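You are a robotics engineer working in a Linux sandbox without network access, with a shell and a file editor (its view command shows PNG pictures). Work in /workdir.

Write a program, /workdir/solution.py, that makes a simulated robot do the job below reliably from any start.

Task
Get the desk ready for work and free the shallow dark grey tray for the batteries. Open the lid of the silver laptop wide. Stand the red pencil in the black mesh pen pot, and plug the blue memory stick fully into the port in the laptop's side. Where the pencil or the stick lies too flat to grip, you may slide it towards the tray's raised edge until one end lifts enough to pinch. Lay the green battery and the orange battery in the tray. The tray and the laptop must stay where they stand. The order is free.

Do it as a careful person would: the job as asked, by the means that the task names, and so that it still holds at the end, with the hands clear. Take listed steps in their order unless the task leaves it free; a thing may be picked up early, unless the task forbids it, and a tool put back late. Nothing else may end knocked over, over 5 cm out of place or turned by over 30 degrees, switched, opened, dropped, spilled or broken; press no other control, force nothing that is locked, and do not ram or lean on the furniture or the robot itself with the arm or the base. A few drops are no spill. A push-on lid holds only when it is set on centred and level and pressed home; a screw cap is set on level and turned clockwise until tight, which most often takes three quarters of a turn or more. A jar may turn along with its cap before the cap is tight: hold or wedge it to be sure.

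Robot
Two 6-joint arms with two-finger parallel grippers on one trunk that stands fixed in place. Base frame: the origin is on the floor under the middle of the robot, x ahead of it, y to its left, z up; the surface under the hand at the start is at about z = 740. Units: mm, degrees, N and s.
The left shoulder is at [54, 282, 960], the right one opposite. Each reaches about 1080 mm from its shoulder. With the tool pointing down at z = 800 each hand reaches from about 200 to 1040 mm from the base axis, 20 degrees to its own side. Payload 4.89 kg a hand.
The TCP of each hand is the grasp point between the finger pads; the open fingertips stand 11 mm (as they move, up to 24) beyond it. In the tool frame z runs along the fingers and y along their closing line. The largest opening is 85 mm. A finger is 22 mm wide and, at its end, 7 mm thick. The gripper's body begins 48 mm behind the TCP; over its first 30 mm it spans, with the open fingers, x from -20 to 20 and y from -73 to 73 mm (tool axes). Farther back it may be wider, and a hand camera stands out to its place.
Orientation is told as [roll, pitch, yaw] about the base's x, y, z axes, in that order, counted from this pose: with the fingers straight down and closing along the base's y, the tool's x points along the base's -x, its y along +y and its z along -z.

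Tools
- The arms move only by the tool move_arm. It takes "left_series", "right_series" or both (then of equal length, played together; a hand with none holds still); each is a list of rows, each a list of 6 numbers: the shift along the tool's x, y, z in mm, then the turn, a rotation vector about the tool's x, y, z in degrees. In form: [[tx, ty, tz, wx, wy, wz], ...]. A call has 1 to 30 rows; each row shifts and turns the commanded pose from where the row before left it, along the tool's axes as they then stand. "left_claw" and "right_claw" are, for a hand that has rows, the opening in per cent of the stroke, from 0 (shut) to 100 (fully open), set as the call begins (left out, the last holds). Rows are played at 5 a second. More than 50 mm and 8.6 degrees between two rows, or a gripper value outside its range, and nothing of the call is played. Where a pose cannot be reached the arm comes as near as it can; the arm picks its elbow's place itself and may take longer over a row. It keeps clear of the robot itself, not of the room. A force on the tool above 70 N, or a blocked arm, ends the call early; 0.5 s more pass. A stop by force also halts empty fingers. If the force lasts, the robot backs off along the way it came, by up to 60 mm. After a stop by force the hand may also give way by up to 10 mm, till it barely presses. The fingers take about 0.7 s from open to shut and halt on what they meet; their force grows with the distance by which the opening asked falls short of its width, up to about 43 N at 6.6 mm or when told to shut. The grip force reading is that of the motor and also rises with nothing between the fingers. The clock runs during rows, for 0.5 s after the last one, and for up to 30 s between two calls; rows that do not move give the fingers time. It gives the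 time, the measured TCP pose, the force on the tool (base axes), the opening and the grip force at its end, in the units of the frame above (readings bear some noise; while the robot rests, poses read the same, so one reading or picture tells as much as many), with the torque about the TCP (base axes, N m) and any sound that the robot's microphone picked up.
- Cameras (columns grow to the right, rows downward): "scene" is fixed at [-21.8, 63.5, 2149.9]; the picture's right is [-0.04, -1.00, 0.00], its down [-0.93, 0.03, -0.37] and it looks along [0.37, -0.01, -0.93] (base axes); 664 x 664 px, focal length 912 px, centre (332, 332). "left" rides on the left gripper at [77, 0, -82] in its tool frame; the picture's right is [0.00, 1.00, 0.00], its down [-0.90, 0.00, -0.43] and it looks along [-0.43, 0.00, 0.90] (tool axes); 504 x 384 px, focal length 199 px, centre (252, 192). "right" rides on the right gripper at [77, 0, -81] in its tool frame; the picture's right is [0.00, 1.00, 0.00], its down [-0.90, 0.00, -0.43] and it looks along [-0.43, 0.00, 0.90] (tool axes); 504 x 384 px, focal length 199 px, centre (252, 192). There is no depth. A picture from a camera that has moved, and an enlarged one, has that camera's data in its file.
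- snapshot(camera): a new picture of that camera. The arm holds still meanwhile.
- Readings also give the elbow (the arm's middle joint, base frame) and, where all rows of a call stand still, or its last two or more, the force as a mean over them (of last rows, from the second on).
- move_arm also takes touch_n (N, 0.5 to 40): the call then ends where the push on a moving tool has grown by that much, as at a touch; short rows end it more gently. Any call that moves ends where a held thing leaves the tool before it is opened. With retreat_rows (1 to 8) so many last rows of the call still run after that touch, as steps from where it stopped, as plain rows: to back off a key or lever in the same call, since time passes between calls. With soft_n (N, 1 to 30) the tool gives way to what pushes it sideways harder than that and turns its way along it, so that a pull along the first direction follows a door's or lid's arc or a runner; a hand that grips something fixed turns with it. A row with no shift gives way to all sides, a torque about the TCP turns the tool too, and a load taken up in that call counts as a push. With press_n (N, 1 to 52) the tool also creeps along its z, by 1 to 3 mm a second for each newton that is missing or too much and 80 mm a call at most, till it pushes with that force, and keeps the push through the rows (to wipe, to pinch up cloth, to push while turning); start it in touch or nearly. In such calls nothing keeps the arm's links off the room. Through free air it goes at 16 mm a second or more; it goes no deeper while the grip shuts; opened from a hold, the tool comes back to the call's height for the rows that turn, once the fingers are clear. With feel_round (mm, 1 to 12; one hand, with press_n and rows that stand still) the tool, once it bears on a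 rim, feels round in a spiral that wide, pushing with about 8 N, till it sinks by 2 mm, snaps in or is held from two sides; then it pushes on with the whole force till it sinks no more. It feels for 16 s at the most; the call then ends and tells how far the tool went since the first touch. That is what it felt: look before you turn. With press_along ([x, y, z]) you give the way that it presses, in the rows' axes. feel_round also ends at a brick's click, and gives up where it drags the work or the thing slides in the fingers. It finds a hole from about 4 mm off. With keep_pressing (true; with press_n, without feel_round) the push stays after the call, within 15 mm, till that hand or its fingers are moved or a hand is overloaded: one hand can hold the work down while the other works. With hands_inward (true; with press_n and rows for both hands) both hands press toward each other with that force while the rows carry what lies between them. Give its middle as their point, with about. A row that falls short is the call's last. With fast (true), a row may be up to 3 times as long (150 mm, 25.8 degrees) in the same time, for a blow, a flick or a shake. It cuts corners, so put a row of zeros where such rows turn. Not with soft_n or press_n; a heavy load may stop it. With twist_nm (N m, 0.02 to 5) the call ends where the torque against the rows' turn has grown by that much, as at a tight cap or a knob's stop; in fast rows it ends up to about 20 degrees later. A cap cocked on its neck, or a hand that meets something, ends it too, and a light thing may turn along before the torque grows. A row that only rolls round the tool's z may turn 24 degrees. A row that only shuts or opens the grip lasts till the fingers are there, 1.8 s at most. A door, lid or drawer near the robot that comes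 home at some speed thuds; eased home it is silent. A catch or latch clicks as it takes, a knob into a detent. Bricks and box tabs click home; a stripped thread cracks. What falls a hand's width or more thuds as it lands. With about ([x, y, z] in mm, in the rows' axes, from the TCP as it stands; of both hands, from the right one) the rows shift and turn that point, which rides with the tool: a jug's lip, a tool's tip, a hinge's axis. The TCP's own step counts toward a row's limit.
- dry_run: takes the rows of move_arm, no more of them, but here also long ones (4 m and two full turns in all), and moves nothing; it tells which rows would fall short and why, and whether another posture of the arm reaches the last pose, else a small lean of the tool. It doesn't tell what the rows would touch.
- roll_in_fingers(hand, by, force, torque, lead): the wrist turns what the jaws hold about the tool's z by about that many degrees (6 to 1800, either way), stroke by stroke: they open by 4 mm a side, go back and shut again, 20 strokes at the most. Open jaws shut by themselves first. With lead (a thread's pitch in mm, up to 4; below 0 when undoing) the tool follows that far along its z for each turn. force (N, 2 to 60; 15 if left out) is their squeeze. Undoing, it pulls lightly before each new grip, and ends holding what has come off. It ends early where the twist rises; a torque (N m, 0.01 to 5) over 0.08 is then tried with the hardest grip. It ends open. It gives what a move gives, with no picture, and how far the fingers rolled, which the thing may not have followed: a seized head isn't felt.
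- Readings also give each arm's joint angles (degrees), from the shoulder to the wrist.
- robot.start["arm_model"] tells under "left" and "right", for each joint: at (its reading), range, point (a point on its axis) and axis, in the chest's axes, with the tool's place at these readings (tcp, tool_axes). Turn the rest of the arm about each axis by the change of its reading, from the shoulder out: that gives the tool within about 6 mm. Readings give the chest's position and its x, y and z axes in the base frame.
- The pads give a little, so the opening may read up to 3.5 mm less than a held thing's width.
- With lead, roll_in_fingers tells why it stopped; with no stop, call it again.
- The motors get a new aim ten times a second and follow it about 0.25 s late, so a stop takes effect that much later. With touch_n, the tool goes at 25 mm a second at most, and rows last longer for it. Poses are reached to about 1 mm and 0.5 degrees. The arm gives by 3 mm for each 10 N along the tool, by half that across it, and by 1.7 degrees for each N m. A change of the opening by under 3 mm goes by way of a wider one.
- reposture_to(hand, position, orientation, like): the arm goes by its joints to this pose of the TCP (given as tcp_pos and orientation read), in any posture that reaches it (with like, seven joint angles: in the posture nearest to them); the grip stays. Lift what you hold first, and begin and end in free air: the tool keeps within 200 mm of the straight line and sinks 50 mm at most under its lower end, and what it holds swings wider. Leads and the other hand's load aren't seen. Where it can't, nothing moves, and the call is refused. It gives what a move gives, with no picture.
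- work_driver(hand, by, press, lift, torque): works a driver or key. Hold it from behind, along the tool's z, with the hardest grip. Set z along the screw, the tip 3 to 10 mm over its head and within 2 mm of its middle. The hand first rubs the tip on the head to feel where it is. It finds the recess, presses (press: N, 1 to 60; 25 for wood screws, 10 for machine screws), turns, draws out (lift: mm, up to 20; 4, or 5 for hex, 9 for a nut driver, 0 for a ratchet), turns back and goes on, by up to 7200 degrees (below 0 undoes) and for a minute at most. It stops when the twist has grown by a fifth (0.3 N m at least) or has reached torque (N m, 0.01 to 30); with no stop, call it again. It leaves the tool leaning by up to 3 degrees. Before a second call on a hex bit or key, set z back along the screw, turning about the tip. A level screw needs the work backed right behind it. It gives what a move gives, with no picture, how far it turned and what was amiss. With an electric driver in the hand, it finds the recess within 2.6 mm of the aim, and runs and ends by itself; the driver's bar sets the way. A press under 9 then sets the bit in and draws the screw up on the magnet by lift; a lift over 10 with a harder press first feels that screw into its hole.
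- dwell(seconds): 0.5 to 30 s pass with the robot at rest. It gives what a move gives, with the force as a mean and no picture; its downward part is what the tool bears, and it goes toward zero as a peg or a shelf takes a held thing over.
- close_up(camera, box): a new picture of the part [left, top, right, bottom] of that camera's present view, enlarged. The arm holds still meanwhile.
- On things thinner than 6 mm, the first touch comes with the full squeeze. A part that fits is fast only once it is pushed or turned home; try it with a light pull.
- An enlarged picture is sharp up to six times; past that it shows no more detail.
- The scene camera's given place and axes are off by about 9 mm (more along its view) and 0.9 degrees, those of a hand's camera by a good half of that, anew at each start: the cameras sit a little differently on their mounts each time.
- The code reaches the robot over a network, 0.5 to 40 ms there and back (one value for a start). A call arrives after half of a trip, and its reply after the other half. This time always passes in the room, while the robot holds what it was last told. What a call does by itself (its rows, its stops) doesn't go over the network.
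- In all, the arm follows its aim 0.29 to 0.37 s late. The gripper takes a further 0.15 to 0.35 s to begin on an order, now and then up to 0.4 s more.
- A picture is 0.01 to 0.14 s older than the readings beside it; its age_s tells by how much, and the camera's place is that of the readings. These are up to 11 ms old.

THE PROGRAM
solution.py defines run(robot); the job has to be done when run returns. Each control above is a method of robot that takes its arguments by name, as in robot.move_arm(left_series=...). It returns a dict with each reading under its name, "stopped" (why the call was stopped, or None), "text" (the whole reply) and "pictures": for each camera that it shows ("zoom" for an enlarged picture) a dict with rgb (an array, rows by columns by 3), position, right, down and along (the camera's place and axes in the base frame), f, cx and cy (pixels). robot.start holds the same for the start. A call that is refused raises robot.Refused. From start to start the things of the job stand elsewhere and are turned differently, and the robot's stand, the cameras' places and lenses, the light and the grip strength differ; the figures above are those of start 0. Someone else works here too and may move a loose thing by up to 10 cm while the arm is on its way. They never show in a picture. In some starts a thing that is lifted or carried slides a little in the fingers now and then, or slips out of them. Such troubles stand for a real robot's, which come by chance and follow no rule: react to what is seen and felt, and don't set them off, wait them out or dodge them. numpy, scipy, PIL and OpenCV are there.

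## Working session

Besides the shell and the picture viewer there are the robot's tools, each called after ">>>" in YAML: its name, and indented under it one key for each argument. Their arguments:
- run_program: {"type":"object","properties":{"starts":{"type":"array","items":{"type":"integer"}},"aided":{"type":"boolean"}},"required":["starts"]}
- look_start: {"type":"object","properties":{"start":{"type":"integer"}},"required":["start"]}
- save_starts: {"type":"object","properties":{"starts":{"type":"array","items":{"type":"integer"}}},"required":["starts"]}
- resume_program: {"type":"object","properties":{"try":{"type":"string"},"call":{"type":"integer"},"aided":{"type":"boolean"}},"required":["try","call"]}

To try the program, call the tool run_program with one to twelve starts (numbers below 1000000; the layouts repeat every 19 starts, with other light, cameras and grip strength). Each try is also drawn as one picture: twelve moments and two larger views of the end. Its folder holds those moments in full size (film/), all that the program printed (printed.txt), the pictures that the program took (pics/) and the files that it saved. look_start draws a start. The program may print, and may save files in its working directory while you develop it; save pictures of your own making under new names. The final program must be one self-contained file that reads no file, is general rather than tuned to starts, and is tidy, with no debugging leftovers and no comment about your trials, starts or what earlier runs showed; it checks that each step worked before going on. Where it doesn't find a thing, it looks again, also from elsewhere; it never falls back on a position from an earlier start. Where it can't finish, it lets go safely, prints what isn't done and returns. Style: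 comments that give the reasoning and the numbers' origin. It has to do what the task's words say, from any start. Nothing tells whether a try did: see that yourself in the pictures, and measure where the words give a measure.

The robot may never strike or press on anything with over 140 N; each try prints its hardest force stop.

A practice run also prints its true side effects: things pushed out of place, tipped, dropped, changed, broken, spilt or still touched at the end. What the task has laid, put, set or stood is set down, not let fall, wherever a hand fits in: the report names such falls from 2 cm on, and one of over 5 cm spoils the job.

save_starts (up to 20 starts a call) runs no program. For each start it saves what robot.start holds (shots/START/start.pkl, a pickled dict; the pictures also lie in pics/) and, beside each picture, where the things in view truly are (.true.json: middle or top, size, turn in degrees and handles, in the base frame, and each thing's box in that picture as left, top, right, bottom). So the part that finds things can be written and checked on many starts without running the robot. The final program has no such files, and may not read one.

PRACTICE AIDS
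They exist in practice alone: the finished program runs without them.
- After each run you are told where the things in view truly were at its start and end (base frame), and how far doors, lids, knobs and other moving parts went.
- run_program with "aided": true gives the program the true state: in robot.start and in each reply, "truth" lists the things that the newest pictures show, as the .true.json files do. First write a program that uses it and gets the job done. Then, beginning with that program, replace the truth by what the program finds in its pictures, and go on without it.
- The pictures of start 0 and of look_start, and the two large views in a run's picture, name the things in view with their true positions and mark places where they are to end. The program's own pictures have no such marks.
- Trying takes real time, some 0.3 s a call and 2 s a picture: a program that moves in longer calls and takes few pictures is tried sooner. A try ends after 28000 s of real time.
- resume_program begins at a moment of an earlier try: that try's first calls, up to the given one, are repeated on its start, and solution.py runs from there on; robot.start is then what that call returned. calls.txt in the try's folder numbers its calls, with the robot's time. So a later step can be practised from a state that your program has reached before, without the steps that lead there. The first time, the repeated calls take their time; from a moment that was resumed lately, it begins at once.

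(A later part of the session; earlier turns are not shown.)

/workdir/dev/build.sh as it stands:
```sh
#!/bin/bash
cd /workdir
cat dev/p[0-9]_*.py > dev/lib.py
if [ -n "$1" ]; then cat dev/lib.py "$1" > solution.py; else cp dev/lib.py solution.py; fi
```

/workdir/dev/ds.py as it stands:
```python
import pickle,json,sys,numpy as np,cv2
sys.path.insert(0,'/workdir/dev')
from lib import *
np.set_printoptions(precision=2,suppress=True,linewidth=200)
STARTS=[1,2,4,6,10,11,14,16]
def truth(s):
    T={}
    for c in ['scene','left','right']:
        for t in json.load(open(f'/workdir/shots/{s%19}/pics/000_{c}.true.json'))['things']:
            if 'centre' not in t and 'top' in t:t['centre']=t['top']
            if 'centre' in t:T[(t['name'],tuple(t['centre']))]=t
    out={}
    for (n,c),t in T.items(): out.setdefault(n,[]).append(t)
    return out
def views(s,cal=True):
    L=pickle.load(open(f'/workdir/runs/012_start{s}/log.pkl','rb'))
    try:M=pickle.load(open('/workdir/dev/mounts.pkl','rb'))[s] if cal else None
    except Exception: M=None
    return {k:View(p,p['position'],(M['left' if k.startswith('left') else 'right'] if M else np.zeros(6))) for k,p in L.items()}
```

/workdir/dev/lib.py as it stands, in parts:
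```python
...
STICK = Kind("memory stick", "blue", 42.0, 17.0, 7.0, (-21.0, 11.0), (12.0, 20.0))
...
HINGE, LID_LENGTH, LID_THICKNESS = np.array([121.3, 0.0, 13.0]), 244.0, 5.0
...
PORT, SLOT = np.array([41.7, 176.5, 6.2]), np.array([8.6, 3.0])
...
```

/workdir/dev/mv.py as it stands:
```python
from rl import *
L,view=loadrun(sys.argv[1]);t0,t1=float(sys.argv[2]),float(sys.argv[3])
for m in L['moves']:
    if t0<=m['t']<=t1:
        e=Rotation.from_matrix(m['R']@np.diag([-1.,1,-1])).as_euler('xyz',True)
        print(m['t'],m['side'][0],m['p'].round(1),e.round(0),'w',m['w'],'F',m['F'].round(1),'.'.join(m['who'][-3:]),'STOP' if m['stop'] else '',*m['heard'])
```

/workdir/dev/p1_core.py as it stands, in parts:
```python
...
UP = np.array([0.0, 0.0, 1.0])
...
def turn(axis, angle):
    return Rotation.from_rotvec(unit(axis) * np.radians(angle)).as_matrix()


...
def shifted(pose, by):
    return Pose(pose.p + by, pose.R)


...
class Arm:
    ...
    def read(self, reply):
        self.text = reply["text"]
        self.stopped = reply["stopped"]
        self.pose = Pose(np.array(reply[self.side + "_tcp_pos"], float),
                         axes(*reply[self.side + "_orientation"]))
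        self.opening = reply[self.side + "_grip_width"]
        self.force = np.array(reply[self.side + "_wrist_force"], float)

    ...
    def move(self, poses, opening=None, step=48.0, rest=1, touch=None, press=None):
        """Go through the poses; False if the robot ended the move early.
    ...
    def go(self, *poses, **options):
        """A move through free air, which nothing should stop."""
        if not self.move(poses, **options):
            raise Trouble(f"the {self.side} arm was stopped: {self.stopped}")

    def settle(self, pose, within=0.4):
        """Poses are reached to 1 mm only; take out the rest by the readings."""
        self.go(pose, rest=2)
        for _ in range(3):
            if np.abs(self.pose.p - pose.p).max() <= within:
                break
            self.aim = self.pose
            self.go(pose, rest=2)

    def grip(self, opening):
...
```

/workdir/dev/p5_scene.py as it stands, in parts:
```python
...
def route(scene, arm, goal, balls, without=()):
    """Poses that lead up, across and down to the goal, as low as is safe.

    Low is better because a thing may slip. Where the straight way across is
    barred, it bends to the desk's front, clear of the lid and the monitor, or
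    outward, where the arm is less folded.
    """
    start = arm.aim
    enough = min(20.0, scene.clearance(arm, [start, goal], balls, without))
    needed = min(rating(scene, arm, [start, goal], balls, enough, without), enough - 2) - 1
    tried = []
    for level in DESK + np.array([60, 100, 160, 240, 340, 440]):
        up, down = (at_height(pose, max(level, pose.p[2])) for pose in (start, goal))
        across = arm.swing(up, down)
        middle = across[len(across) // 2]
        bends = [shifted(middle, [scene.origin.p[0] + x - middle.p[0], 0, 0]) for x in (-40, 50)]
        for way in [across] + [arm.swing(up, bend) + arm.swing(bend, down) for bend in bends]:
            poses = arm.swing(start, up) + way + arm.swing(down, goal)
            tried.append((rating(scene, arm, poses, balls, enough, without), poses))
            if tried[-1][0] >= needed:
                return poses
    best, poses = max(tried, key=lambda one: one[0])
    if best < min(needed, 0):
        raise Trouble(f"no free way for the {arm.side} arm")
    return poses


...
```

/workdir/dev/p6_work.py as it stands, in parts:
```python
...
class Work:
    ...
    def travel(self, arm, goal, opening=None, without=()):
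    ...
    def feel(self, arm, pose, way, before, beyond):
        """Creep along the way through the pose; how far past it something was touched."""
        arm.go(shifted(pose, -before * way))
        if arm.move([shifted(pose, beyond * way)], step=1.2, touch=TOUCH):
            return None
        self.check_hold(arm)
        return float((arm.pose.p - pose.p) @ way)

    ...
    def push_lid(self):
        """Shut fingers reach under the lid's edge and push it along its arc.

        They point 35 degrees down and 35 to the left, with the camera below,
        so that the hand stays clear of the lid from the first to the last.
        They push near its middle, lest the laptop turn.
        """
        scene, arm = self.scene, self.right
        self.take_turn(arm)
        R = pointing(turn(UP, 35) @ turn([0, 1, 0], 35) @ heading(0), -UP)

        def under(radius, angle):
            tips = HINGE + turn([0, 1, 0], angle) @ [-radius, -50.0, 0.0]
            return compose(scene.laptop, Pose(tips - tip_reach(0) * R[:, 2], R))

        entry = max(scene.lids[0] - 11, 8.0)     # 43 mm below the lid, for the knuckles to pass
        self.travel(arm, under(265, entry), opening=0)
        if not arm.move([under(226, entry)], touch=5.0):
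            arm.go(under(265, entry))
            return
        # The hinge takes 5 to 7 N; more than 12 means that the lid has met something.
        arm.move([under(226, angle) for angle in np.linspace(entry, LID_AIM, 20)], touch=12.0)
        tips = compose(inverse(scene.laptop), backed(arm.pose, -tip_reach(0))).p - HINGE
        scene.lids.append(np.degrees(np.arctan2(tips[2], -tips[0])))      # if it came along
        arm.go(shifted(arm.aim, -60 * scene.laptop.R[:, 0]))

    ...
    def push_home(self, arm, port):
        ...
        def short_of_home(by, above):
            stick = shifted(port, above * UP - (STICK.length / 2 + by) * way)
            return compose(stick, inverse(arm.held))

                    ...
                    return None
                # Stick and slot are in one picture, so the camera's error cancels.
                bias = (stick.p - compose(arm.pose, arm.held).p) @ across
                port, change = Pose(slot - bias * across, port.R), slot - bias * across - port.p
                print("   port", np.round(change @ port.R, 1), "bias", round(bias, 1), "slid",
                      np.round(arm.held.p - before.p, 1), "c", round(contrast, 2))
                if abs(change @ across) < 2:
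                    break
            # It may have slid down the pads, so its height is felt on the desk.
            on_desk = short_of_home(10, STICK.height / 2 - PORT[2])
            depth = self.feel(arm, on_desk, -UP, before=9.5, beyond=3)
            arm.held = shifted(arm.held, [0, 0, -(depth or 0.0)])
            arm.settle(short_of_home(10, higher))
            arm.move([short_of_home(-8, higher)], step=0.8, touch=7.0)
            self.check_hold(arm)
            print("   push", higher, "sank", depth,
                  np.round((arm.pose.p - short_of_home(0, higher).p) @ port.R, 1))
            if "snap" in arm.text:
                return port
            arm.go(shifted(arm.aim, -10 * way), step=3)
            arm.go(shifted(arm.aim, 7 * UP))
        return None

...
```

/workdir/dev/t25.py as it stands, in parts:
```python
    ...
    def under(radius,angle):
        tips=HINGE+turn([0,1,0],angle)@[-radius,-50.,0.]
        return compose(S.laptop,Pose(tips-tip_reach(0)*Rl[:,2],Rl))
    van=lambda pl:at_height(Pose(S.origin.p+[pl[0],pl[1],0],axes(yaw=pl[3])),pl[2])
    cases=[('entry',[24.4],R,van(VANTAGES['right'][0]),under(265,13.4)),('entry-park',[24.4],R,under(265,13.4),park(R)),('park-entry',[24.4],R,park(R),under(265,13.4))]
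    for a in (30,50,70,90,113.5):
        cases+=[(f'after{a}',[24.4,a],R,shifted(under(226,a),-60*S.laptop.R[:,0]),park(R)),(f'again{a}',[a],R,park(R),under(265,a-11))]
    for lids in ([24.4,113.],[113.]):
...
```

```bash
cd /workdir/dev; python mv.py 021_start1 80 112 | cut -c1-150; python mv.py 021_start1 470 500 | cut -c1-150; grep -n " 9[0-9]\.[0-9] s\| 8[5-9]\.[0-9] s" ../runs/021_start1/calls.txt; python rl.py 021_start13 | grep -o "^\[[0-9]*\] t[0-9]* [a-z_.]*\|tray \[[^]]*\] [-0-9.]* q0.[7-9][0-9]\|\(green\|orange\) *\[[^]]*\] [-0-9]* q0.[5-9][0-9]" | paste -sd' ' | sed 's/ \[\([0-9]*\)\] t/\n[\1] t/g' | cut -c1-200
```

```text
80.5 r [288.5 -50.8 901.6] [ -0.   0. -90.] w 85.3 F [ 0.3  0.3 -0.3] look_from.travel.go 
98.1 r [ 407.3 -109.5 1219.1] [-0.  0. -0.] w 85.3 F [-0.1 -0.7  0.2] look_from.travel.go 
104.7 r [ 282.2  232.5 1043.8] [ -0. -55.  39.] w 0.0 F [-0.2 -0.4 -0.5] push_lid.travel.go 
105.9 r [282.7 231.4 973.2] [ -0. -55.  39.] w 0.0 F [-0.2  0.9 -0.3] push_lid.travel.go 
110.4 r [ 408.4 -118.  1217.3] [0. 0. 0.] w 85.3 F [-0.6  0.  -0.1] look_from.travel.go 
470.9 r [ 503.3 -290.1  964.5] [ -1. -70.  -9.] w 29.9 F [ 0.3  0.3 -0.3] attempt.stand_pencil.go 
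475.2 r [ 409.1 -120.1 1219.6] [ 0. -0.  0.] w 85.4 F [-0.1  0.   0.1] look_from.travel.go 
478.6 r [ 460.1 -309.  1059.1] [0. 0. 0.] w 85.4 F [0.2 0.5 0.2] look_from.travel.go 
483.9 r [ 281.3  233.1 1045.8] [  0. -55.  38.] w 0.0 F [-0.7  0.5 -0.3] push_lid.travel.go 
485.1 r [281.7 233.3 998.8] [  0. -55.  38.] w 0.0 F [ 0.4 -0.4 -0.1] push_lid.travel.go 
486.2 r [281.7 233.3 999. ] [  0. -55.  38.] w 0.0 F [ 0.2 -0.3 -0.1] push_lid.travel.go 
487.3 r [281.7 233.3 999. ] [  0. -55.  38.] w 0.0 F [ 0.9 -0.8  0. ] push_lid.travel.go 
497.4 r [ 399.2 -462.9 1233. ] [40.  0.  0.] w 85.0 F [-0.2  0.  -0.3] park.travel.go 
38:38 98.1 s move_arm
39:39 98.1 s close_up
40:40 98.1 s close_up
[0] t5 attempt.get_bearings tray [ 441.8 -109.9] -0.1 q0.89
[1] t36 get_bearings.calibrate
[8] t52 get_bearings.find_laptop
[9] t84 get_bearings.calibrate
[16] t100 get_bearings.note_tray tray [ 440.6 -100.3] 0.0 q0.95
[17] t138 open_lid.note_lid
[18] t149 survey.note_tray tray [ 439.4 -100.2] -0.0 q0.91 green  [509.9 -77.1 747. ] -119 q0.80 orange [ 369.8 -316.1  747. ] -34 q0.66
[19] t169 look_closely.note_tray tray [ 440.3 -100.3] -1.2 q0.86 green  [510.4 -76.3 747. ] -119 q0.73
[20] t174 pick.locate
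[21] t202 push_home.note_held
[22] t220 plug_in.leave_in_port
[23] t231 survey.note_tray tray [ 444.8 -100.2] 0.2 q0.91 green  [510.  -77.3 747. ] -119 q0.78 orange [ 370.  -316.5  747. ] -34 q0.66
[24] t243 look_closely.note_tray green  [510.1 -77.4 747. ] -119 q0.75 green  [510.1 -77.4 747. ] -119 q0.76
[25] t251 pick.locate green  [510.3 -76.3 747. ] -120 q0.75
[26] t268 lay.note_held green  [ 443.6 -129.1  777.2] -93 q0.70
[27] t282 survey.note_tray tray [ 444.4 -102.6] 0.2 q0.91 green  [ 444.8 -119.2  747. ] -93 q0.64 orange [ 370.1 -315.9  747. ] -33 q0.66
[28] t292 survey.note_tray tray [ 444.3 -102.6] 0.2 q0.92 green  [ 444.7 -119.2  747. ] -92 q0.64 orange [ 370.2 -316.7  747. ] -34 q0.67
[29] t304 look_closely.note_tray orange [ 370.2 -316.5  747. ] -35 q0.65 orange [ 370.1 -316.6  747. ] -34 q0.67
[30] t310 pick.locate orange [ 369.9 -317.3  747. ] -34 q0.70
[31] t328 lay.note_held orange [446.3 -71.1 775.8] -2 q0.61
[32] t341 survey.note_tray tray [ 443.9 -102.7] -0.1 q0.94 green  [ 443.9 -120.2  747. ] -92 q0.66 orange [442.7 -68.8 747. ] -2 q0.73
[33] t350 survey.note_tray tray [ 444.  -103.9] -0.3 q0.93 green  [ 443.6 -120.1  747. ] -92 q0.67 orange [442.8 -68.9 747. ] -2 q0.73
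[34] t350 stand_pencil.pot_moved
[35] t362 look_closely.note_tray green  [ 450.4 -122.8  747. ] -89 q0.52
[36] t368 pick.locate
[37] t381 lower_pencil.note_held
[38] t390 lower_pencil.pot_moved
[39] t401 lower_pencil.pot_moved
[40] t412 note_pencil.note_pot
[41] t415 note_pencil.note_pot
[40] t415 stand_pencil.note_pencil
[42] t419 survey.note_tray tray [ 444.8 -104.2] 0.1 q0.92 green  [ 444.5 -120.9  747. ] -89 q0.66 orange [443.7 -69.1 747. ] -3 q0.71
[43] t426 note_pencil.note_pot
[44] t430 note_pencil.note_pot
[43] t430 review.note_pencil
```

View /workdir/runs/021_start1/film.png

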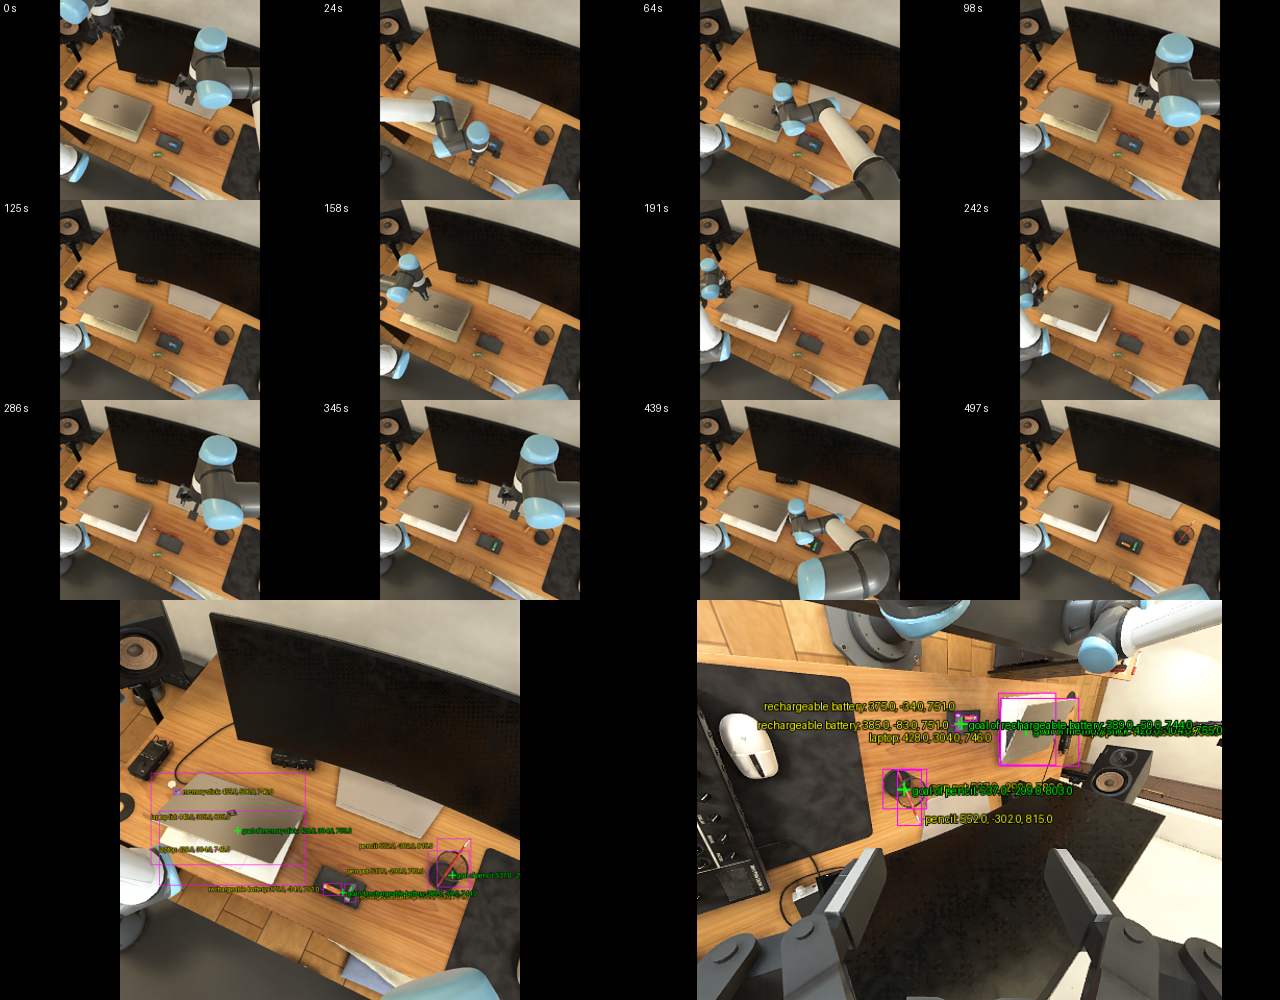

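```bash
cd /workdir/dev; python mv.py 021_start13 168 192 | cut -c1-150; python mv.py 021_start13 264 280 | cut -c1-150; echo; python mv.py 021_start1 170 245 | cut -c1-150;  echo; python mv.py 021_start18 195 235 | cut -c1-150; python rl.py 021_start18 | sed -n 9,22p | cut -c1-220
```

```text
168.8 l [ 440.2 -126.9  898.8] [ 0.  0. 91.] w 29.3 F [-1.1 -0.1  0.1] pick.travel.go 
174.3 l [ 440.6 -125.2  800. ] [ 0.  0. 91.] w 29.3 F [ 0.7  0.5 -0.1] plug_in.pick.go 
175.8 l [ 440.5 -125.   777.4] [ 0.  0. 91.] w 29.3 F [ 0.  -0.8 -0.7] pick.feel.go 
178.6 l [ 440.1 -127.5  767.4] [ 0.  0. 91.] w 29.3 F [-0.3 -1.  -0.9] plug_in.pick.feel STOP
179.9 l [ 439.1 -125.4  769.1] [-0. -0. 91.] w 29.3 F [-0.3  0.2  0.2] pick.settle.go 
181.2 l [ 439.7 -127.4  769.1] [-0.  0. 91.] w 29.3 F [ 0.   0.4 -0.4] pick.settle.go 
182.5 l [ 439.8 -127.6  769.2] [ 0.  0. 91.] w 29.3 F [0.3 0.  0.2] pick.settle.go 
183.8 l [ 439.1 -126.6  768. ] [-0. -0. 91.] w 29.3 F [-0.6 -0.2  0.2] pick.settle.go 
185.9 l [ 439.1 -126.7  768.4] [-0. -0. 91.] w 17.2 F [-0.1 -0.5  0.9] plug_in.pick.grip 
187.4 l [ 438.9 -126.9  792.3] [-0. -0. 91.] w 17.2 F [-0.2  0.   0. ] plug_in.pick.go 
264.4 r [518.7 -62.4 789.7] [ 0. -0. 61.] w 14.2 F [-0.7 -0.4 -0.1] lay_in_tray.pick.go 
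267.9 r [ 445.  -107.1  795.4] [ 0. -0. 90.] w 14.2 F [-0.3 -0.6 -0.8] lay.travel.go 
269.4 r [ 444.5 -103.5  794.3] [ 0. -0. 90.] w 14.2 F [-0.2  0.2 -0.5] lay_in_tray.lay.go 
270.5 r [ 444.7 -103.1  784.1] [ 0. -0. 90.] w 14.2 F [0.6 0.1 2.1] lay.feel.go 
273.8 r [ 444.7 -102.5  772.1] [ 0.  0. 90.] w 14.2 F [0.1 0.5 1.1] lay_in_tray.lay.feel STOP
275.9 r [ 444.6 -102.6  772.2] [-0. -0. 90.] w 23.7 F [ 0.9  0.  -0.8] lay_in_tray.lay.grip 
277.1 r [ 444.6 -103.3  823.7] [-0. -0. 90.] w 23.7 F [-0.3  0.  -0.3] lay_in_tray.lay.go 

170.3 l [453.  518.6 770.1] [  0.   0. -86.] w 16.6 F [ 0.  -0.2 -0.1] plug_in.push_home.feel STOP
171.6 l [454.3 518.1 772. ] [  0.   0. -86.] w 16.6 F [ 0.  -0.5  0.1] push_home.settle.go 
172.8 l [454.4 518.  773.1] [  0.   0. -86.] w 16.6 F [ 0.   0.1 -0.2] push_home.settle.go 
174.0 l [453.1 518.5 773. ] [  0.   0. -86.] w 16.6 F [-1.3  0.   0.7] push_home.settle.go 
175.3 l [453.9 519.  772.9] [  0.   0. -86.] w 16.6 F [0.2 0.4 0.3] push_home.settle.go 
178.9 l [454.  511.3 773.2] [  0.   0. -86.] w 16.6 F [-0.4  2.5 -0.6] attempt.plug_in.push_home STOP
180.5 l [452.2 520.5 773.4] [  0.   0. -86.] w 16.6 F [ 1.  -0.2 -1. ] plug_in.push_home.go 
181.5 l [453.6 519.9 779.4] [  0.   0. -86.] w 16.6 F [-0.1 -0.5  0.9] plug_in.push_home.go 
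182.8 l [452.6 528.4 779.2] [ -0.  -0. -86.] w 16.6 F [0.9 0.1 0.2] push_home.settle.go 
184.0 l [454.1 527.4 780.5] [  0.   0. -86.] w 16.6 F [ 0.5 -0.6 -0.1] push_home.settle.go 
185.2 l [452.2 528.8 779.4] [  0.   0. -86.] w 16.6 F [-0.2 -0.2 -0.5] push_home.settle.go 
186.4 l [452.7 528.  780.2] [ -0.   0. -86.] w 16.6 F [-0.4 -0.9  0.2] push_home.settle.go 
188.0 l [452.7 523.3 779.2] [ -0.   0. -86.] w 16.6 F [0.1 0.1 0.5] push_home.feel.go 
190.8 l [452.9 523.3 770. ] [ -0.  -0. -86.] w 16.6 F [ 1.  -0.8  0.9] plug_in.push_home.feel STOP
192.1 l [453.3 523.6 773. ] [  0.   0. -86.] w 16.6 F [ 0.8 -0.1 -0.9] push_home.settle.go 
193.3 l [453.4 523.6 774. ] [  0.   0. -86.] w 16.6 F [0.6 0.2 0.1] push_home.settle.go 
197.8 l [454.9 511.3 774.4] [  0.   0. -86.] w 16.6 F [-0.7  3.  -0.9] attempt.plug_in.push_home STOP
199.5 l [453.9 520.8 774.3] [  0.   0. -86.] w 16.6 F [-0.6 -1.4  0.4] plug_in.push_home.go 
200.5 l [454.  520.7 781.3] [  0.   0. -86.] w 16.6 F [-0.8 -1.1 -0.8] plug_in.push_home.go 
201.7 l [451.9 533.2 778.9] [  0.  -0. -86.] w 16.6 F [ 0.  -0.6  0.1] push_home.settle.go 
203.0 l [453.  533.6 780.3] [ -0.   0. -86.] w 16.6 F [-0.1  0.2 -0.1] push_home.settle.go 
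204.2 l [453.  533.5 780.3] [ -0.   0. -86.] w 16.6 F [ 0.2  0.  -0.4] push_home.settle.go 
205.4 l [452.2 533.1 778.9] [ -0.   0. -86.] w 16.6 F [ 0.2  0.2 -0.2] push_home.settle.go 
206.9 l [453.1 523.3 778.8] [  1.  -0. -86.] w 16.6 F [ 0.5  0.  -0.3] push_home.feel.go 
209.6 l [452.8 523.2 769.8] [  0.  -0. -86.] w 16.6 F [0.  0.5 0.2] plug_in.push_home.feel STOP
210.8 l [453.2 523.3 771.8] [ -0.   0. -86.] w 16.6 F [-0.9 -0.2 -1. ] push_home.settle.go 
215.6 l [455.2 511.1 771.7] [ -0.   1. -86.] w 16.6 F [0.3 1.4 0.4] attempt.plug_in.push_home STOP
217.2 l [454.1 520.7 771. ] [ -0.   0. -86.] w 16.6 F [-0.4 -0.2  0.4] plug_in.push_home.go 
218.3 l [454.  520.5 778.5] [ -0.   0. -86.] w 16.6 F [-0.8 -0.1  0.1] plug_in.push_home.go 
220.5 l [393.4 537.8 794.4] [  0.  -0. -86.] w 16.6 F [ 0.3 -0.5 -1.4] lay.travel.go 
221.9 l [393.4 537.8 794.5] [  0.  -0. -86.] w 16.6 F [ 0.1 -0.5 -0.4] plug_in.lay.go 
223.0 l [392.6 537.5 783.9] [  0.  -0. -86.] w 16.6 F [ 0.8 -0.1  0.5] lay.feel.go 
226.6 l [393.3 537.4 769.9] [  0.  -0. -86.] w 16.6 F [ 0.6 -0.7 -0.5] plug_in.lay.feel STOP
228.6 l [393.3 537.4 769.9] [  0.  -0. -86.] w 27.2 F [-0.4  0.2  0.7] plug_in.lay.grip 
229.8 l [392.8 538.1 820.1] [  0.  -0. -86.] w 27.2 F [0.2 0.5 0.7] plug_in.lay.go 
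231.7 l [394.9 532.9 894.4] [  0.  -0. -86.] w 29.3 F [ 0.4  0.8 -0.5] pick.travel.go 
238.8 l [393.4 536.6 794.3] [  0.  -0. -86.] w 29.3 F [-0.4  0.   0.1] plug_in.pick.go 
240.2 l [393.8 535.5 770.6] [  0.  -0. -86.] w 29.3 F [0.3 0.  0.2] pick.feel.go 
242.5 l [392.7 536.3 763.5] [  0.  -0. -86.] w 29.3 F [ 0.  -0.2  0. ] plug_in.pick.feel STOP
243.7 l [393.5 536.6 765.6] [ -0.  -0. -87.] w 29.3 F [-0.5 -0.9 -0.2] pick.settle.go 
244.9 l [392.6 535.8 764.6] [  0.   0. -86.] w 29.3 F [-0.2 -0.5 -0.2] pick.settle.go 

196.0 l [554.5 480.1 774.3] [  0.   0. -86.] w 16.7 F [ 0.1 -0.4 -0.1] push_home.settle.go 
197.5 l [554.8 464.8 775. ] [  0.   0. -86.] w 16.7 F [-0.2 -0.4 -0.6] push_home.feel.go 
199.1 l [555.5 465.6 771.7] [  0.   0. -86.] w 16.7 F [0.4 0.2 0.4] plug_in.push_home.feel STOP
200.3 l [553.6 466.  773.7] [  0.   0. -86.] w 16.7 F [0.  0.2 1.1] push_home.settle.go 
201.5 l [553.4 467.8 774.7] [  0.  -0. -86.] w 16.7 F [0.4 0.3 0.3] push_home.settle.go 
202.8 l [553.3 466.8 774.6] [ -0.   0. -86.] w 16.7 F [-0.4 -0.4 -0.4] push_home.settle.go 
204.0 l [553.5 467.7 774.5] [  0.   0. -86.] w 16.7 F [0.4 0.5 0.2] push_home.settle.go 
206.8 l [554.7 460.3 773.3] [  0.   0. -86.] w 0.2 F [0.4 0.2 0.1] attempt.plug_in.push_home STOP
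207.9 l [554.5 459.6 812.9] [  0.   0. -86.] w 0.2 F [ 0.1 -0.2  0.1] attempt.recover.go 
214.4 l [ 401.5  463.2 1230.2] [-40.   0.  -0.] w 85.1 F [-0.3  0.4  0.1] park.travel.go 
218.1 r [ 506.5 -171.4 1218. ] [-0. -0. -0.] w 85.2 F [ 0.1 -0.2  0.5] look_from.travel.go 
230.4 r [ 556.1 -361.2 1057. ] [-0. -0. -0.] w 85.2 F [ 1.  -0.2  0.6] look_from.travel.go 
[19] t166 look_closely.note_tray:  tray [489.7 -99.8] 0.0 q0.92;  green  [ 461.1 -161.8  747. ] 0 q0.00;  orange [361.5 -20.8 747. ] 0 q0.00;  pencil [464.8  13.7 743.8] -32 q0.40;  memory [ 490.  -118.7  743.5] 92 q0.83
[20] t172 pick.locate:  memory [ 490.2 -115.5  743.5] 90 q0.84;
[21] t196 push_home.note_held:  memory [554.7 476.9 752.5] -86 q0.89;  fit_port (array([556.34, 432.95, 746.2 ]), 1.9750354290008545);
[22] t218 survey.note_tray:  tray [ 490.7 -100.5] 0.4 q0.86;  pot [ 628.6 -250.8] 0.0 q0.75;  green  [ 522.3 -378.5  747. ] 151 q0.80;  orange [ 460.2 -289.3  747. ] -22 q0.64;  pencil [457.3  18.3 743.8] -33 q0.87;  mem
[23] t230 survey.note_tray:  tray [ 490.2 -101.2] 0.3 q0.94;  memory [ 308.9 -727.2  743.5] 0 q0.00;
[24] t236 survey.note_tray:  tray [ 490.8 -101.1] -0.0 q0.95;  memory [ 308.9 -410.7  743.5] 0 q0.00;
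[25] t243 survey.note_tray:  tray [ 490.2 -102. ] 0.7 q0.56;  memory [ 308.9 -598.5  743.5] 0 q0.00;
[26] t252 survey.note_tray:  tray [ 490.5 -100. ] 0.0 q0.67;  memory [ 308.9 -597.8  743.5] 0 q0.00;
[27] t264 survey.note_tray:  tray [490.1 -99.8] 0.0 q0.84;  memory [566.2 470.4 743.5] 86 q0.72;
[28] t272 look_closely.note_tray:  tray [ 466.2 -124.1] -90.0 q0.10;  green  [613.4 375.6 747. ] 0 q0.00;  orange [548.2 570.5 747. ] 164 q0.06;  pencil [418.8 611.8 743.8] -57 q0.00;  memory [565.7 459.3 743.5] -93 q0.7
[29] t286 look_closely.note_tray:  tray [ 466.2 -124.1] -90.0 q0.10;  green  [612.8 370.1 747. ] 0 q0.00;  orange [422.4 310.1 747. ] 0 q0.00;  pencil [276.7 391.9 743.8] -57 q0.00;  memory [566.  456.3 743.5] -91 q0.80;
[30] t303 look_closely.note_tray:  tray [ 466.2 -124.1] -90.0 q0.10;  green  [611.8 379.8 747. ] 0 q0.00;  orange [427.3 430.8 747. ] 0 q0.00;  pencil [243.6 413.5 743.8] -57 q0.00;  memory [536.1 473.7 743.5] -92 q0.91;
[31] t310 pick.locate:  memory [536.2 472.5 743.5] -92 q0.90;
[32] t329 push_home.note_held:  memory [553.3 472.7 753.9] -85 q0.86;  fit_port (array([556.43, 432.46, 746.2 ]), 1.9032615423202515);
```

```bash
cd /workdir/dev; python - <<'E'
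def sub(f,a,b,n=1):
    s=open(f).read();assert s.count(a)==n,(f,a,s.count(a));open(f,'w').write(s.replace(a,b))
sub('p1_core.py','''    def settle(self, pose, within=0.4):
        """Poses are reached to 1 mm only; take out the rest by the readings."""
        self.go(pose, rest=2)
        for _ in range(3):
            if np.abs(self.pose.p - pose.p).max() <= within:
                break
            self.aim = self.pose
            self.go(pose, rest=2)
''','''    def settle(self, pose):
        """Poses are reached to 1 mm only, by chance; try till the readings are near enough."""
        for within in np.arange(0.5, 1.15, 0.1):
            self.go(pose, rest=2)
            if np.abs(self.pose.p - pose.p).max() <= within:
                break
            self.aim = self.pose
''')
f='p6_work.py'
sub(f,'''        def under(radius, angle):
            tips = HINGE + turn([0, 1, 0], angle) @ [-radius, -50.0, 0.0]
''','''        def under(radius, angle, y=-50.0):
            tips = HINGE + turn([0, 1, 0], angle) @ [-radius, y, 0.0]
''')
sub(f,'''        self.travel(arm, under(265, entry), opening=0)
        if not arm.move([under(226, entry)], touch=5.0):
            arm.go(under(265, entry))
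            return
''','''        # Low and from the right, since higher up the wrist would meet the left arm.
        way_in = under(265, entry, y=-190.0), under(265, entry)
        self.travel(arm, way_in[0], opening=0)
        arm.go(way_in[1])
        if not arm.move([under(226, entry)], touch=5.0):
            arm.go(*reversed(way_in))
            return
''')
sub(f,'''            # It may have slid down the pads, so its height is felt on the desk.
            on_desk = short_of_home(10, STICK.height / 2 - PORT[2])
            depth = self.feel(arm, on_desk, -UP, before=9.5, beyond=3)
            arm.held = shifted(arm.held, [0, 0, -(depth or 0.0)])
''','''            # It may have slid down the pads, so its height is felt on the desk.
            # By half its thickness, and a push would only lever it out of them.
            on_desk = short_of_home(10, STICK.height / 2 - PORT[2])
            depth = self.feel(arm, on_desk, -UP, before=9.5, beyond=3) or 0.0
            arm.held = shifted(arm.held, [0, 0, -depth])
            if depth < -STICK.height / 2:
                print("   sank", depth)
                return None
''')
E
./build.sh dev/hook.py; cat t25.py | sed 's/under(265,13.4)/shifted(under(265,13.4),-140*S.laptop.R[:,1])/g; s/under(265,a-11)/shifted(under(265,a-11),-140*S.laptop.R[:,1])/' > t26.py; python t26.py
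```

```text
-50 -50 ['entry-park FAIL', 'park-entry c35 m0.1', 'again30 c37 m0.2', 'again50 c41 m0.3', 'after70 c26 m0.2']
-50 0 ['entry-park c41 m0.2', 'after70 c26 m0.3', 'again70 c44 m0.1']
-50 50 ['again70 c44 m0.2']
0 -50 ['after30 c21 m0.2', 'after50 c22 m0.2']
0 0 ['after30 c21 m0.2', 'after50 c22 m0.2']
0 50 ['again30 c40 m0.1', 'after50 c22 m0.2', 'again50 c41 m0.1']
50 -50 ['again50 c41 m0.2']
50 0 ['after30 c21 m0.1']
50 50 ['after30 c21 m0.2']
```

```bash
cd /workdir/dev; python - <<'E'
def sub(f,a,b,n=1):
    s=open(f).read();assert s.count(a)==n,(f,a,s.count(a));open(f,'w').write(s.replace(a,b))
sub('p5_scene.py','''        bends = [shifted(middle, [scene.origin.p[0] + x - middle.p[0], 0, 0]) for x in (-40, 50)]
''','''        bends = [shifted(middle, [scene.origin.p[0] + x - middle.p[0], 0, 0])
                 for x in (-40, 60, 140)]
''')
E
./build.sh dev/hook.py; python t26.py
```

```text
-50 -50 ['park-entry c34 m0.2', 'again30 c36 m0.2', 'after70 c26 m0.2']
-50 0 ['entry-park c41 m0.3', 'after70 c26 m0.3', 'again70 c44 m0.1']
-50 50 ['again70 c44 m0.2']
0 -50 ['after30 c21 m0.2', 'after50 c22 m0.2']
0 0 ['after30 c21 m0.2', 'after50 c22 m0.2']
0 50 ['again30 c40 m0.1', 'after50 c22 m0.2', 'again50 c41 m0.1']
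50 -50 ['again50 c41 m0.2']
50 0 ['after30 c21 m0.1']
50 50 ['after30 c21 m0.2']
```

>>> run_program:
  starts: [20,23,36,22,28,21]

```text
start 20: the program ran to its end; ended at 449 s after 181 calls; force stops 0; side effects: none; picture: runs/022_start20/film.png
truly, at the start (base frame, mm): laptop lid middle [440.0, 305.0, 805.0], turned to 24.4 degrees (shut 0.0, open 130.0); pencil middle [438.0, -10.0, 744.0], turned -84.0 degrees; pen pot middle [537.0, -299.0, 789.0], turned -149.0 degrees; memory stick middle [390.0, -71.0, 747.0], turned 90.0 degrees; laptop middle [428.0, 304.0, 746.0], turned 8.0 degrees; rechargeable battery middle [308.0, -15.0, 747.0], turned 27.0 degrees; battery tray top [390.0, -50.0, 744.0], turned -90.0 degrees; rechargeable battery middle [551.0, -210.0, 747.0], turned 69.0 degrees; curved monitor middle [715.0, -70.0, 1043.0], turned to 0.0 degrees (shut -3.0, open 14.0); monitor stand middle [733.0, -68.0, 925.0], turned -89.0 degrees; battery tray middle [390.0, -50.0, 744.0], turned -90.0 degrees; interface gain knob middle [671.0, 261.0, 760.0], turned to 0.0 degrees (shut 0.0, open 270.0); interface output knob middle [725.0, 212.0, 791.0], turned to 170.0 degrees (shut 0.0, open 270.0); interface line knob middle [683.0, 216.0, 760.0], turned to 100.0 degrees (shut 0.0, open 270.0); laptop trackpad middle [362.0, 300.0, 751.0], slid to -0.0 (shut 0.0, open 1.0); audio interface middle [732.0, 250.0, 762.0], turned -76.0 degrees
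truly, at the end (base frame, mm): laptop lid middle [601.0, 316.0, 862.0], turned to 114.4 degrees (shut 0.0, open 130.0); pencil middle [550.0, -292.0, 814.0], turned -149.0 degrees; pen pot middle [537.0, -299.0, 789.0], turned -149.0 degrees; memory stick middle [455.0, 506.0, 746.0], turned -172.0 degrees; laptop middle [428.0, 304.0, 746.0], turned 5.0 degrees; rechargeable battery middle [388.0, -83.0, 751.0], turned 89.0 degrees; battery tray top [390.0, -50.0, 744.0], turned -90.0 degrees; rechargeable battery middle [376.0, -34.0, 751.0], turned -1.0 degrees
truly, parts that move: laptop lid turns from 0 (shut) to 130 (open) degrees: 24.4 at the start, 24.4 to 114.4 on the way, 114.4 at the end; curved monitor turns from -3 (shut) to 14 (open) degrees: 0 at the start, 0 to 0 on the way, 0 at the end; interface gain knob turns from 0 (shut) to 270 (open) degrees: 0 at the start, 0 to 0 on the way, 0 at the end; interface output knob turns from 0 (shut) to 270 (open) degrees: 170 at the start, 170 to 170 on the way, 170 at the end; interface line knob turns from 0 (shut) to 270 (open) degrees: 100 at the start, 100 to 100 on the way, 100 at the end; laptop trackpad slides from 0 (shut) to 1 (open) mm: -0 at the start, -0 to -0 on the way, -0 at the end; left mouse button slides from 0 (shut) to 1 (open) mm: -0 at the start, -0 to -0 on the way, -0 at the end; right mouse button slides from 0 (shut) to 1 (open) mm: -0 at the start, -0 to -0 on the way, -0 at the end
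   port [-0.3 -1.6  0. ] bias -0.0 slid [-3. -0.  0.] c 1.46
   204.9 left ['plug_in', 'push_home']  ['heard: snap']
   push 0.0 sank -0.03733505235936718 [ 1.2 -0.2  0.3]
   lean [-0.4  2.4 -0.3]
   lean [-3.8 -1.4 -0.2]
   gap -0.0 0.88 0.14379215240478516
   depth -0.1443250425600351
All done.
time 449.4

start 23: the program ran to its end; ended at 454 s after 180 calls; force stops 0; side effects: none; picture: runs/022_start23/film.png
truly, at the start (base frame, mm): laptop lid middle [440.0, 305.0, 805.0], turned to 24.4 degrees (shut 0.0, open 130.0); pencil middle [340.0, -130.0, 744.0], turned 172.0 degrees; pen pot middle [430.0, -222.0, 789.0], turned 112.0 degrees; memory stick middle [390.0, -71.0, 747.0], turned 90.0 degrees; laptop middle [428.0, 304.0, 746.0], turned 8.0 degrees; rechargeable battery middle [506.0, -100.0, 747.0], turned 151.0 degrees; battery tray top [390.0, -50.0, 744.0], turned -90.0 degrees; rechargeable battery middle [292.0, -310.0, 747.0], turned 28.0 degrees; curved monitor middle [715.0, -70.0, 1043.0], turned to 0.0 degrees (shut -3.0, open 14.0); monitor stand middle [733.0, -68.0, 925.0], turned -89.0 degrees; battery tray middle [390.0, -50.0, 744.0], turned -90.0 degrees
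truly, at the end (base frame, mm): laptop lid middle [601.0, 316.0, 862.0], turned to 114.2 degrees (shut 0.0, open 130.0); pencil middle [425.0, -207.0, 816.0], turned 113.0 degrees; pen pot middle [430.0, -222.0, 789.0], turned 112.0 degrees; memory stick middle [455.0, 506.0, 746.0], turned -2.0 degrees; laptop middle [428.0, 304.0, 746.0], turned 5.0 degrees; rechargeable battery middle [392.0, -78.0, 751.0], turned 90.0 degrees; battery tray top [390.0, -50.0, 744.0], turned -90.0 degrees; rechargeable battery middle [389.0, -15.0, 751.0], turned 90.0 degrees
truly, parts that move: laptop lid turns from 0 (shut) to 130 (open) degrees: 24.4 at the start, 24.4 to 114.2 on the way, 114.2 at the end; curved monitor turns from -3 (shut) to 14 (open) degrees: 0 at the start, 0 to 0 on the way, 0 at the end; laptop trackpad slides from 0 (shut) to 1 (open) mm: -0 at the start, -0 to -0 on the way, -0 at the end; interface line knob turns from 0 (shut) to 270 (open) degrees: 100 at the start, 100 to 100 on the way, 100 at the end; interface gain knob turns from 0 (shut) to 270 (open) degrees: 0 at the start, 0 to 0 on the way, 0 at the end; interface output knob turns from 0 (shut) to 270 (open) degrees: 170 at the start, 170 to 170 on the way, 170 at the end; left mouse button slides from 0 (shut) to 1 (open) mm: -0 at the start, -0 to -0 on the way, -0 at the end; right mouse button slides from 0 (shut) to 1 (open) mm: -0 at the start, -0 to -0 on the way, -0 at the end
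   port [ 0.  -1.5  0. ] bias 0.3 slid [-1.  0.  0.] c 1.79
   204.1 left ['plug_in', 'push_home']  ['heard: snap']
   push 0.0 sank -1.2373350523594127 [-0.6  0.2  0.1]
   lean [-2.4  1.4  3.5]
   lean [-3.2  1.2  3.4]
   gap 0.5 0.86 0.1539607048034668
Trying to stand the pencil in the pot: the pencil slipped out of the fingers.
   373.2 right ['recover', 'go'] stopped in row 1 (right hand): the held thing left the tool; the commanded pose is now the measured one []
Trying to free the right hand: the right arm was stopped: stopped in row 1 (right hand): the held thing left the tool; the commanded pose is now the measured one.
   depth 5.7107717538348926
All done.
time 453.9

start 36: the program ran to its end; ended at 470 s after 193 calls; force stops 0; side effects: none; picture: runs/022_start36/film.png
truly, at the start (base frame, mm): laptop lid middle [490.0, 255.0, 805.0], turned to 24.4 degrees (shut 0.0, open 130.0); pencil middle [496.0, -184.0, 744.0], turned -85.0 degrees; pen pot middle [567.0, -260.0, 789.0], turned -10.0 degrees; memory stick middle [440.0, -121.0, 747.0], turned 90.0 degrees; laptop middle [478.0, 254.0, 746.0], turned 8.0 degrees; rechargeable battery middle [414.0, -339.0, 747.0], turned 68.0 degrees; battery tray top [440.0, -100.0, 744.0], turned -90.0 degrees; rechargeable battery middle [342.0, -165.0, 747.0], turned -51.0 degrees; curved monitor middle [765.0, -121.0, 1043.0], turned to 0.0 degrees (shut -3.0, open 14.0)
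truly, at the end (base frame, mm): laptop lid middle [650.0, 266.0, 862.0], turned to 113.8 degrees (shut 0.0, open 130.0); pencil middle [560.0, -273.0, 815.0], turned 70.0 degrees; pen pot middle [567.0, -260.0, 789.0], turned -10.0 degrees; memory stick middle [505.0, 456.0, 746.0], turned -3.0 degrees; laptop middle [478.0, 254.0, 746.0], turned 5.0 degrees; rechargeable battery middle [437.0, -133.0, 751.0], turned 91.0 degrees; battery tray top [440.0, -100.0, 744.0], turned -90.0 degrees; rechargeable battery middle [438.0, -67.0, 751.0], turned -90.0 degrees
truly, parts that move: laptop lid turns from 0 (shut) to 130 (open) degrees: 24.4 at the start, 24.4 to 113.8 on the way, 113.8 at the end; curved monitor turns from -3 (shut) to 14 (open) degrees: 0 at the start, 0 to 0 on the way, 0 at the end; laptop trackpad slides from 0 (shut) to 1 (open) mm: -0 at the start, -0 to -0 on the way, -0 at the end; interface line knob turns from 0 (shut) to 270 (open) degrees: 100 at the start, 100 to 100 on the way, 100 at the end; interface gain knob turns from 0 (shut) to 270 (open) degrees: 0 at the start, 0 to 0 on the way, 0 at the end; interface output knob turns from 0 (shut) to 270 (open) degrees: 170 at the start, 170 to 170 on the way, 170 at the end; left mouse button slides from 0 (shut) to 1 (open) mm: -0 at the start, -0 to -0 on the way, -0 at the end; right mouse button slides from 0 (shut) to 1 (open) mm: -0 at the start, -0 to -0 on the way, -0 at the end
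   port [0.1 0.3 0. ] bias -0.3 slid [-3.6 -0.   0. ] c 1.71
   202.9 left ['plug_in', 'push_home']  ['heard: snap']
   push 0.0 sank -0.5373350523594809 [1.4 0.1 0.1]
   lean [-2.9 -0.7  3.1]
   gap 0.0 0.9 0.17537403106689453
Trying to lay the green battery in the tray: the green battery is no longer where it was seen.
Trying to stand the pencil in the pot: held like this, the pencil does not reach the pot's floor.
   depth 0.34705315701173206
All done.
time 469.6

start 22: the program ran to its end; ended at 425 s after 175 calls; force stops 0; side effects: none; picture: runs/022_start22/film.png
truly, at the start (base frame, mm): laptop lid middle [490.0, 305.0, 805.0], turned to 24.4 degrees (shut 0.0, open 130.0); pencil middle [424.0, 71.0, 744.0], turned 23.0 degrees; pen pot middle [533.0, -308.0, 789.0], turned -65.0 degrees; memory stick middle [440.0, -71.0, 747.0], turned 90.0 degrees; laptop middle [478.0, 304.0, 746.0], turned 8.0 degrees; rechargeable battery middle [361.0, -90.0, 747.0], turned -51.0 degrees; battery tray top [440.0, -50.0, 744.0], turned -90.0 degrees; rechargeable battery middle [369.0, -305.0, 747.0], turned -106.0 degrees; curved monitor middle [765.0, -70.0, 1043.0], turned to 0.0 degrees (shut -3.0, open 14.0); monitor stand middle [783.0, -68.0, 925.0], turned -89.0 degrees; battery tray middle [440.0, -50.0, 744.0], turned -90.0 degrees
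truly, at the end (base frame, mm): laptop lid middle [649.0, 316.0, 863.0], turned to 113.4 degrees (shut 0.0, open 130.0); pencil middle [550.0, -308.0, 816.0], turned -8.0 degrees; pen pot middle [533.0, -308.0, 789.0], turned -65.0 degrees; memory stick middle [504.0, 506.0, 746.0], turned -15.0 degrees; laptop middle [478.0, 304.0, 746.0], turned 5.0 degrees; rechargeable battery middle [437.0, -82.0, 751.0], turned -91.0 degrees; battery tray top [440.0, -50.0, 744.0], turned -90.0 degrees; rechargeable battery middle [455.0, -34.0, 751.0], turned 0.0 degrees
truly, parts that move: laptop lid turns from 0 (shut) to 130 (open) degrees: 24.4 at the start, 24.4 to 113.4 on the way, 113.4 at the end; curved monitor turns from -3 (shut) to 14 (open) degrees: 0 at the start, 0 to 0 on the way, 0 at the end; laptop trackpad slides from 0 (shut) to 1 (open) mm: -0 at the start, -0 to -0 on the way, -0 at the end; interface line knob turns from 0 (shut) to 270 (open) degrees: 100 at the start, 100 to 100 on the way, 100 at the end; interface gain knob turns from 0 (shut) to 270 (open) degrees: 0 at the start, 0 to 0 on the way, 0 at the end; interface output knob turns from 0 (shut) to 270 (open) degrees: 170 at the start, 170 to 170 on the way, 170 at the end; left mouse button slides from 0 (shut) to 1 (open) mm: -0 at the start, -0 to -0 on the way, -0 at the end; right mouse button slides from 0 (shut) to 1 (open) mm: -0 at the start, -0 to -0 on the way, -0 at the end
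   port [ 0.  -1.3  0. ] bias 1.1 slid [-2.4 -0.   0. ] c 1.92
   202.6 left ['plug_in', 'push_home']  ['heard: snap']
   push 0.0 sank -0.43733505235934444 [0.6 0.1 0.4]
   lean [-0.3  3.6  0.1]
   lean [-3.5  3.7 -1. ]
   gap 0.4 0.86 0.1574535369873047
Trying to lay the orange battery in the tray: the orange battery is no longer where it was seen.
   depth -1.9207440088111494
All done.
time 424.7

start 28: the program ran to its end; ended at 421 s after 178 calls; force stops 0; side effects: none; picture: runs/022_start28/film.png
truly, at the start (base frame, mm): laptop lid middle [490.0, 205.0, 805.0], turned to 24.4 degrees (shut 0.0, open 130.0); pencil middle [382.0, -69.0, 744.0], turned -5.0 degrees; pen pot middle [559.0, -251.0, 789.0], turned 37.0 degrees; memory stick middle [440.0, -171.0, 747.0], turned 90.0 degrees; laptop middle [478.0, 204.0, 746.0], turned 8.0 degrees; rechargeable battery middle [333.0, -358.0, 747.0], turned -88.0 degrees; battery tray top [440.0, -150.0, 744.0], turned -90.0 degrees; rechargeable battery middle [423.0, -278.0, 747.0], turned 36.0 degrees; curved monitor middle [765.0, -170.0, 1043.0], turned to 0.0 degrees (shut -3.0, open 14.0); laptop trackpad middle [412.0, 200.0, 751.0], slid to -0.0 (shut 0.0, open 1.0); interface gain knob middle [721.0, 161.0, 760.0], turned to 0.0 degrees (shut 0.0, open 270.0); interface output knob middle [775.0, 112.0, 791.0], turned to 170.0 degrees (shut 0.0, open 270.0); monitor stand middle [783.0, -168.0, 925.0], turned -89.0 degrees; interface line knob middle [733.0, 116.0, 760.0], turned to 100.0 degrees (shut 0.0, open 270.0)
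truly, at the end (base frame, mm): laptop lid middle [650.0, 216.0, 862.0], turned to 113.9 degrees (shut 0.0, open 130.0); pencil middle [551.0, -286.0, 815.0], turned -69.0 degrees; pen pot middle [551.0, -302.0, 789.0], turned 34.0 degrees; memory stick middle [505.0, 406.0, 746.0], turned -151.0 degrees; laptop middle [478.0, 204.0, 746.0], turned 5.0 degrees; rechargeable battery middle [439.0, -178.0, 751.0], turned -90.0 degrees; battery tray top [440.0, -149.0, 744.0], turned -90.0 degrees; rechargeable battery middle [436.0, -116.0, 751.0], turned 90.0 degrees
truly, parts that move: laptop lid turns from 0 (shut) to 130 (open) degrees: 24.4 at the start, 24.4 to 113.9 on the way, 113.9 at the end; curved monitor turns from -3 (shut) to 14 (open) degrees: 0 at the start, 0 to 0 on the way, 0 at the end; laptop trackpad slides from 0 (shut) to 1 (open) mm: -0 at the start, -0 to -0 on the way, -0 at the end; interface gain knob turns from 0 (shut) to 270 (open) degrees: 0 at the start, 0 to 0 on the way, 0 at the end; interface output knob turns from 0 (shut) to 270 (open) degrees: 170 at the start, 170 to 170 on the way, 170 at the end; interface line knob turns from 0 (shut) to 270 (open) degrees: 100 at the start, 100 to 100 on the way, 100 at the end; left mouse button slides from 0 (shut) to 1 (open) mm: -0 at the start, -0 to -0 on the way, -0 at the end; right mouse button slides from 0 (shut) to 1 (open) mm: -0 at the start, -0 to -0 on the way, -0 at the end
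   port [-0.9 -0.8  0. ] bias 0.5 slid [-3.2 -0.   0. ] c 1.61
   199.8 left ['plug_in', 'push_home']  ['heard: snap']
   push 0.0 sank -1.5373350523594809 [-0.3 -0.   0.4]
   lean [-6.  -1.3  3.3]
   gap 0.0 0.89 0.19713497161865234
   depth -8.561742467951044
All done.
time 420.7

start 21: the program ran to its end; ended at 413 s after 166 calls; force stops 0; side effects: none; picture: runs/022_start21/film.png
truly, at the start (base frame, mm): laptop lid middle [490.0, 205.0, 805.0], turned to 24.4 degrees (shut 0.0, open 130.0); pencil middle [522.0, -301.0, 744.0], turned 6.0 degrees; pen pot middle [562.0, -406.0, 789.0], turned 135.0 degrees; memory stick middle [440.0, -171.0, 747.0], turned 90.0 degrees; laptop middle [478.0, 204.0, 746.0], turned 8.0 degrees; rechargeable battery middle [334.0, -116.0, 747.0], turned -163.0 degrees; battery tray top [440.0, -150.0, 744.0], turned -90.0 degrees; rechargeable battery middle [461.0, -368.0, 747.0], turned 65.0 degrees; curved monitor middle [765.0, -170.0, 1043.0], turned to 0.0 degrees (shut -3.0, open 14.0); monitor stand middle [783.0, -168.0, 925.0], turned -89.0 degrees; battery tray middle [440.0, -150.0, 744.0], turned -90.0 degrees
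truly, at the end (base frame, mm): laptop lid middle [650.0, 216.0, 862.0], turned to 113.8 degrees (shut 0.0, open 130.0); pencil middle [558.0, -391.0, 814.0], turned -76.0 degrees; pen pot middle [562.0, -406.0, 789.0], turned 135.0 degrees; memory stick middle [505.0, 406.0, 746.0], turned -15.0 degrees; laptop middle [478.0, 204.0, 746.0], turned 5.0 degrees; rechargeable battery middle [440.0, -176.0, 751.0], turned -90.0 degrees; battery tray top [440.0, -150.0, 744.0], turned -90.0 degrees; rechargeable battery middle [439.0, -117.0, 751.0], turned 90.0 degrees
truly, parts that move: laptop lid turns from 0 (shut) to 130 (open) degrees: 24.4 at the start, 24.4 to 113.8 on the way, 113.8 at the end; curved monitor turns from -3 (shut) to 14 (open) degrees: 0 at the start, 0 to 0 on the way, 0 at the end; laptop trackpad slides from 0 (shut) to 1 (open) mm: -0 at the start, -0 to -0 on the way, -0 at the end; interface line knob turns from 0 (shut) to 270 (open) degrees: 100 at the start, 100 to 100 on the way, 100 at the end; interface gain knob turns from 0 (shut) to 270 (open) degrees: 0 at the start, 0 to 0 on the way, 0 at the end; interface output knob turns from 0 (shut) to 270 (open) degrees: 170 at the start, 170 to 170 on the way, 170 at the end; left mouse button slides from 0 (shut) to 1 (open) mm: -0 at the start, -0 to -0 on the way, -0 at the end; right mouse button slides from 0 (shut) to 1 (open) mm: -0 at the start, -0 to -0 on the way, -0 at the end
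   port [ 0.2 -0.3  0. ] bias 0.4 slid [-3.  0.  0.] c 1.68
   201.5 left ['plug_in', 'push_home']  ['heard: snap']
   push 0.0 sank -0.03733505235936718 [1.7 0.5 0.3]
   gap -0.2 0.92 0.16487741470336914
   depth -1.1900214889135217
All done.
time 413.1
```

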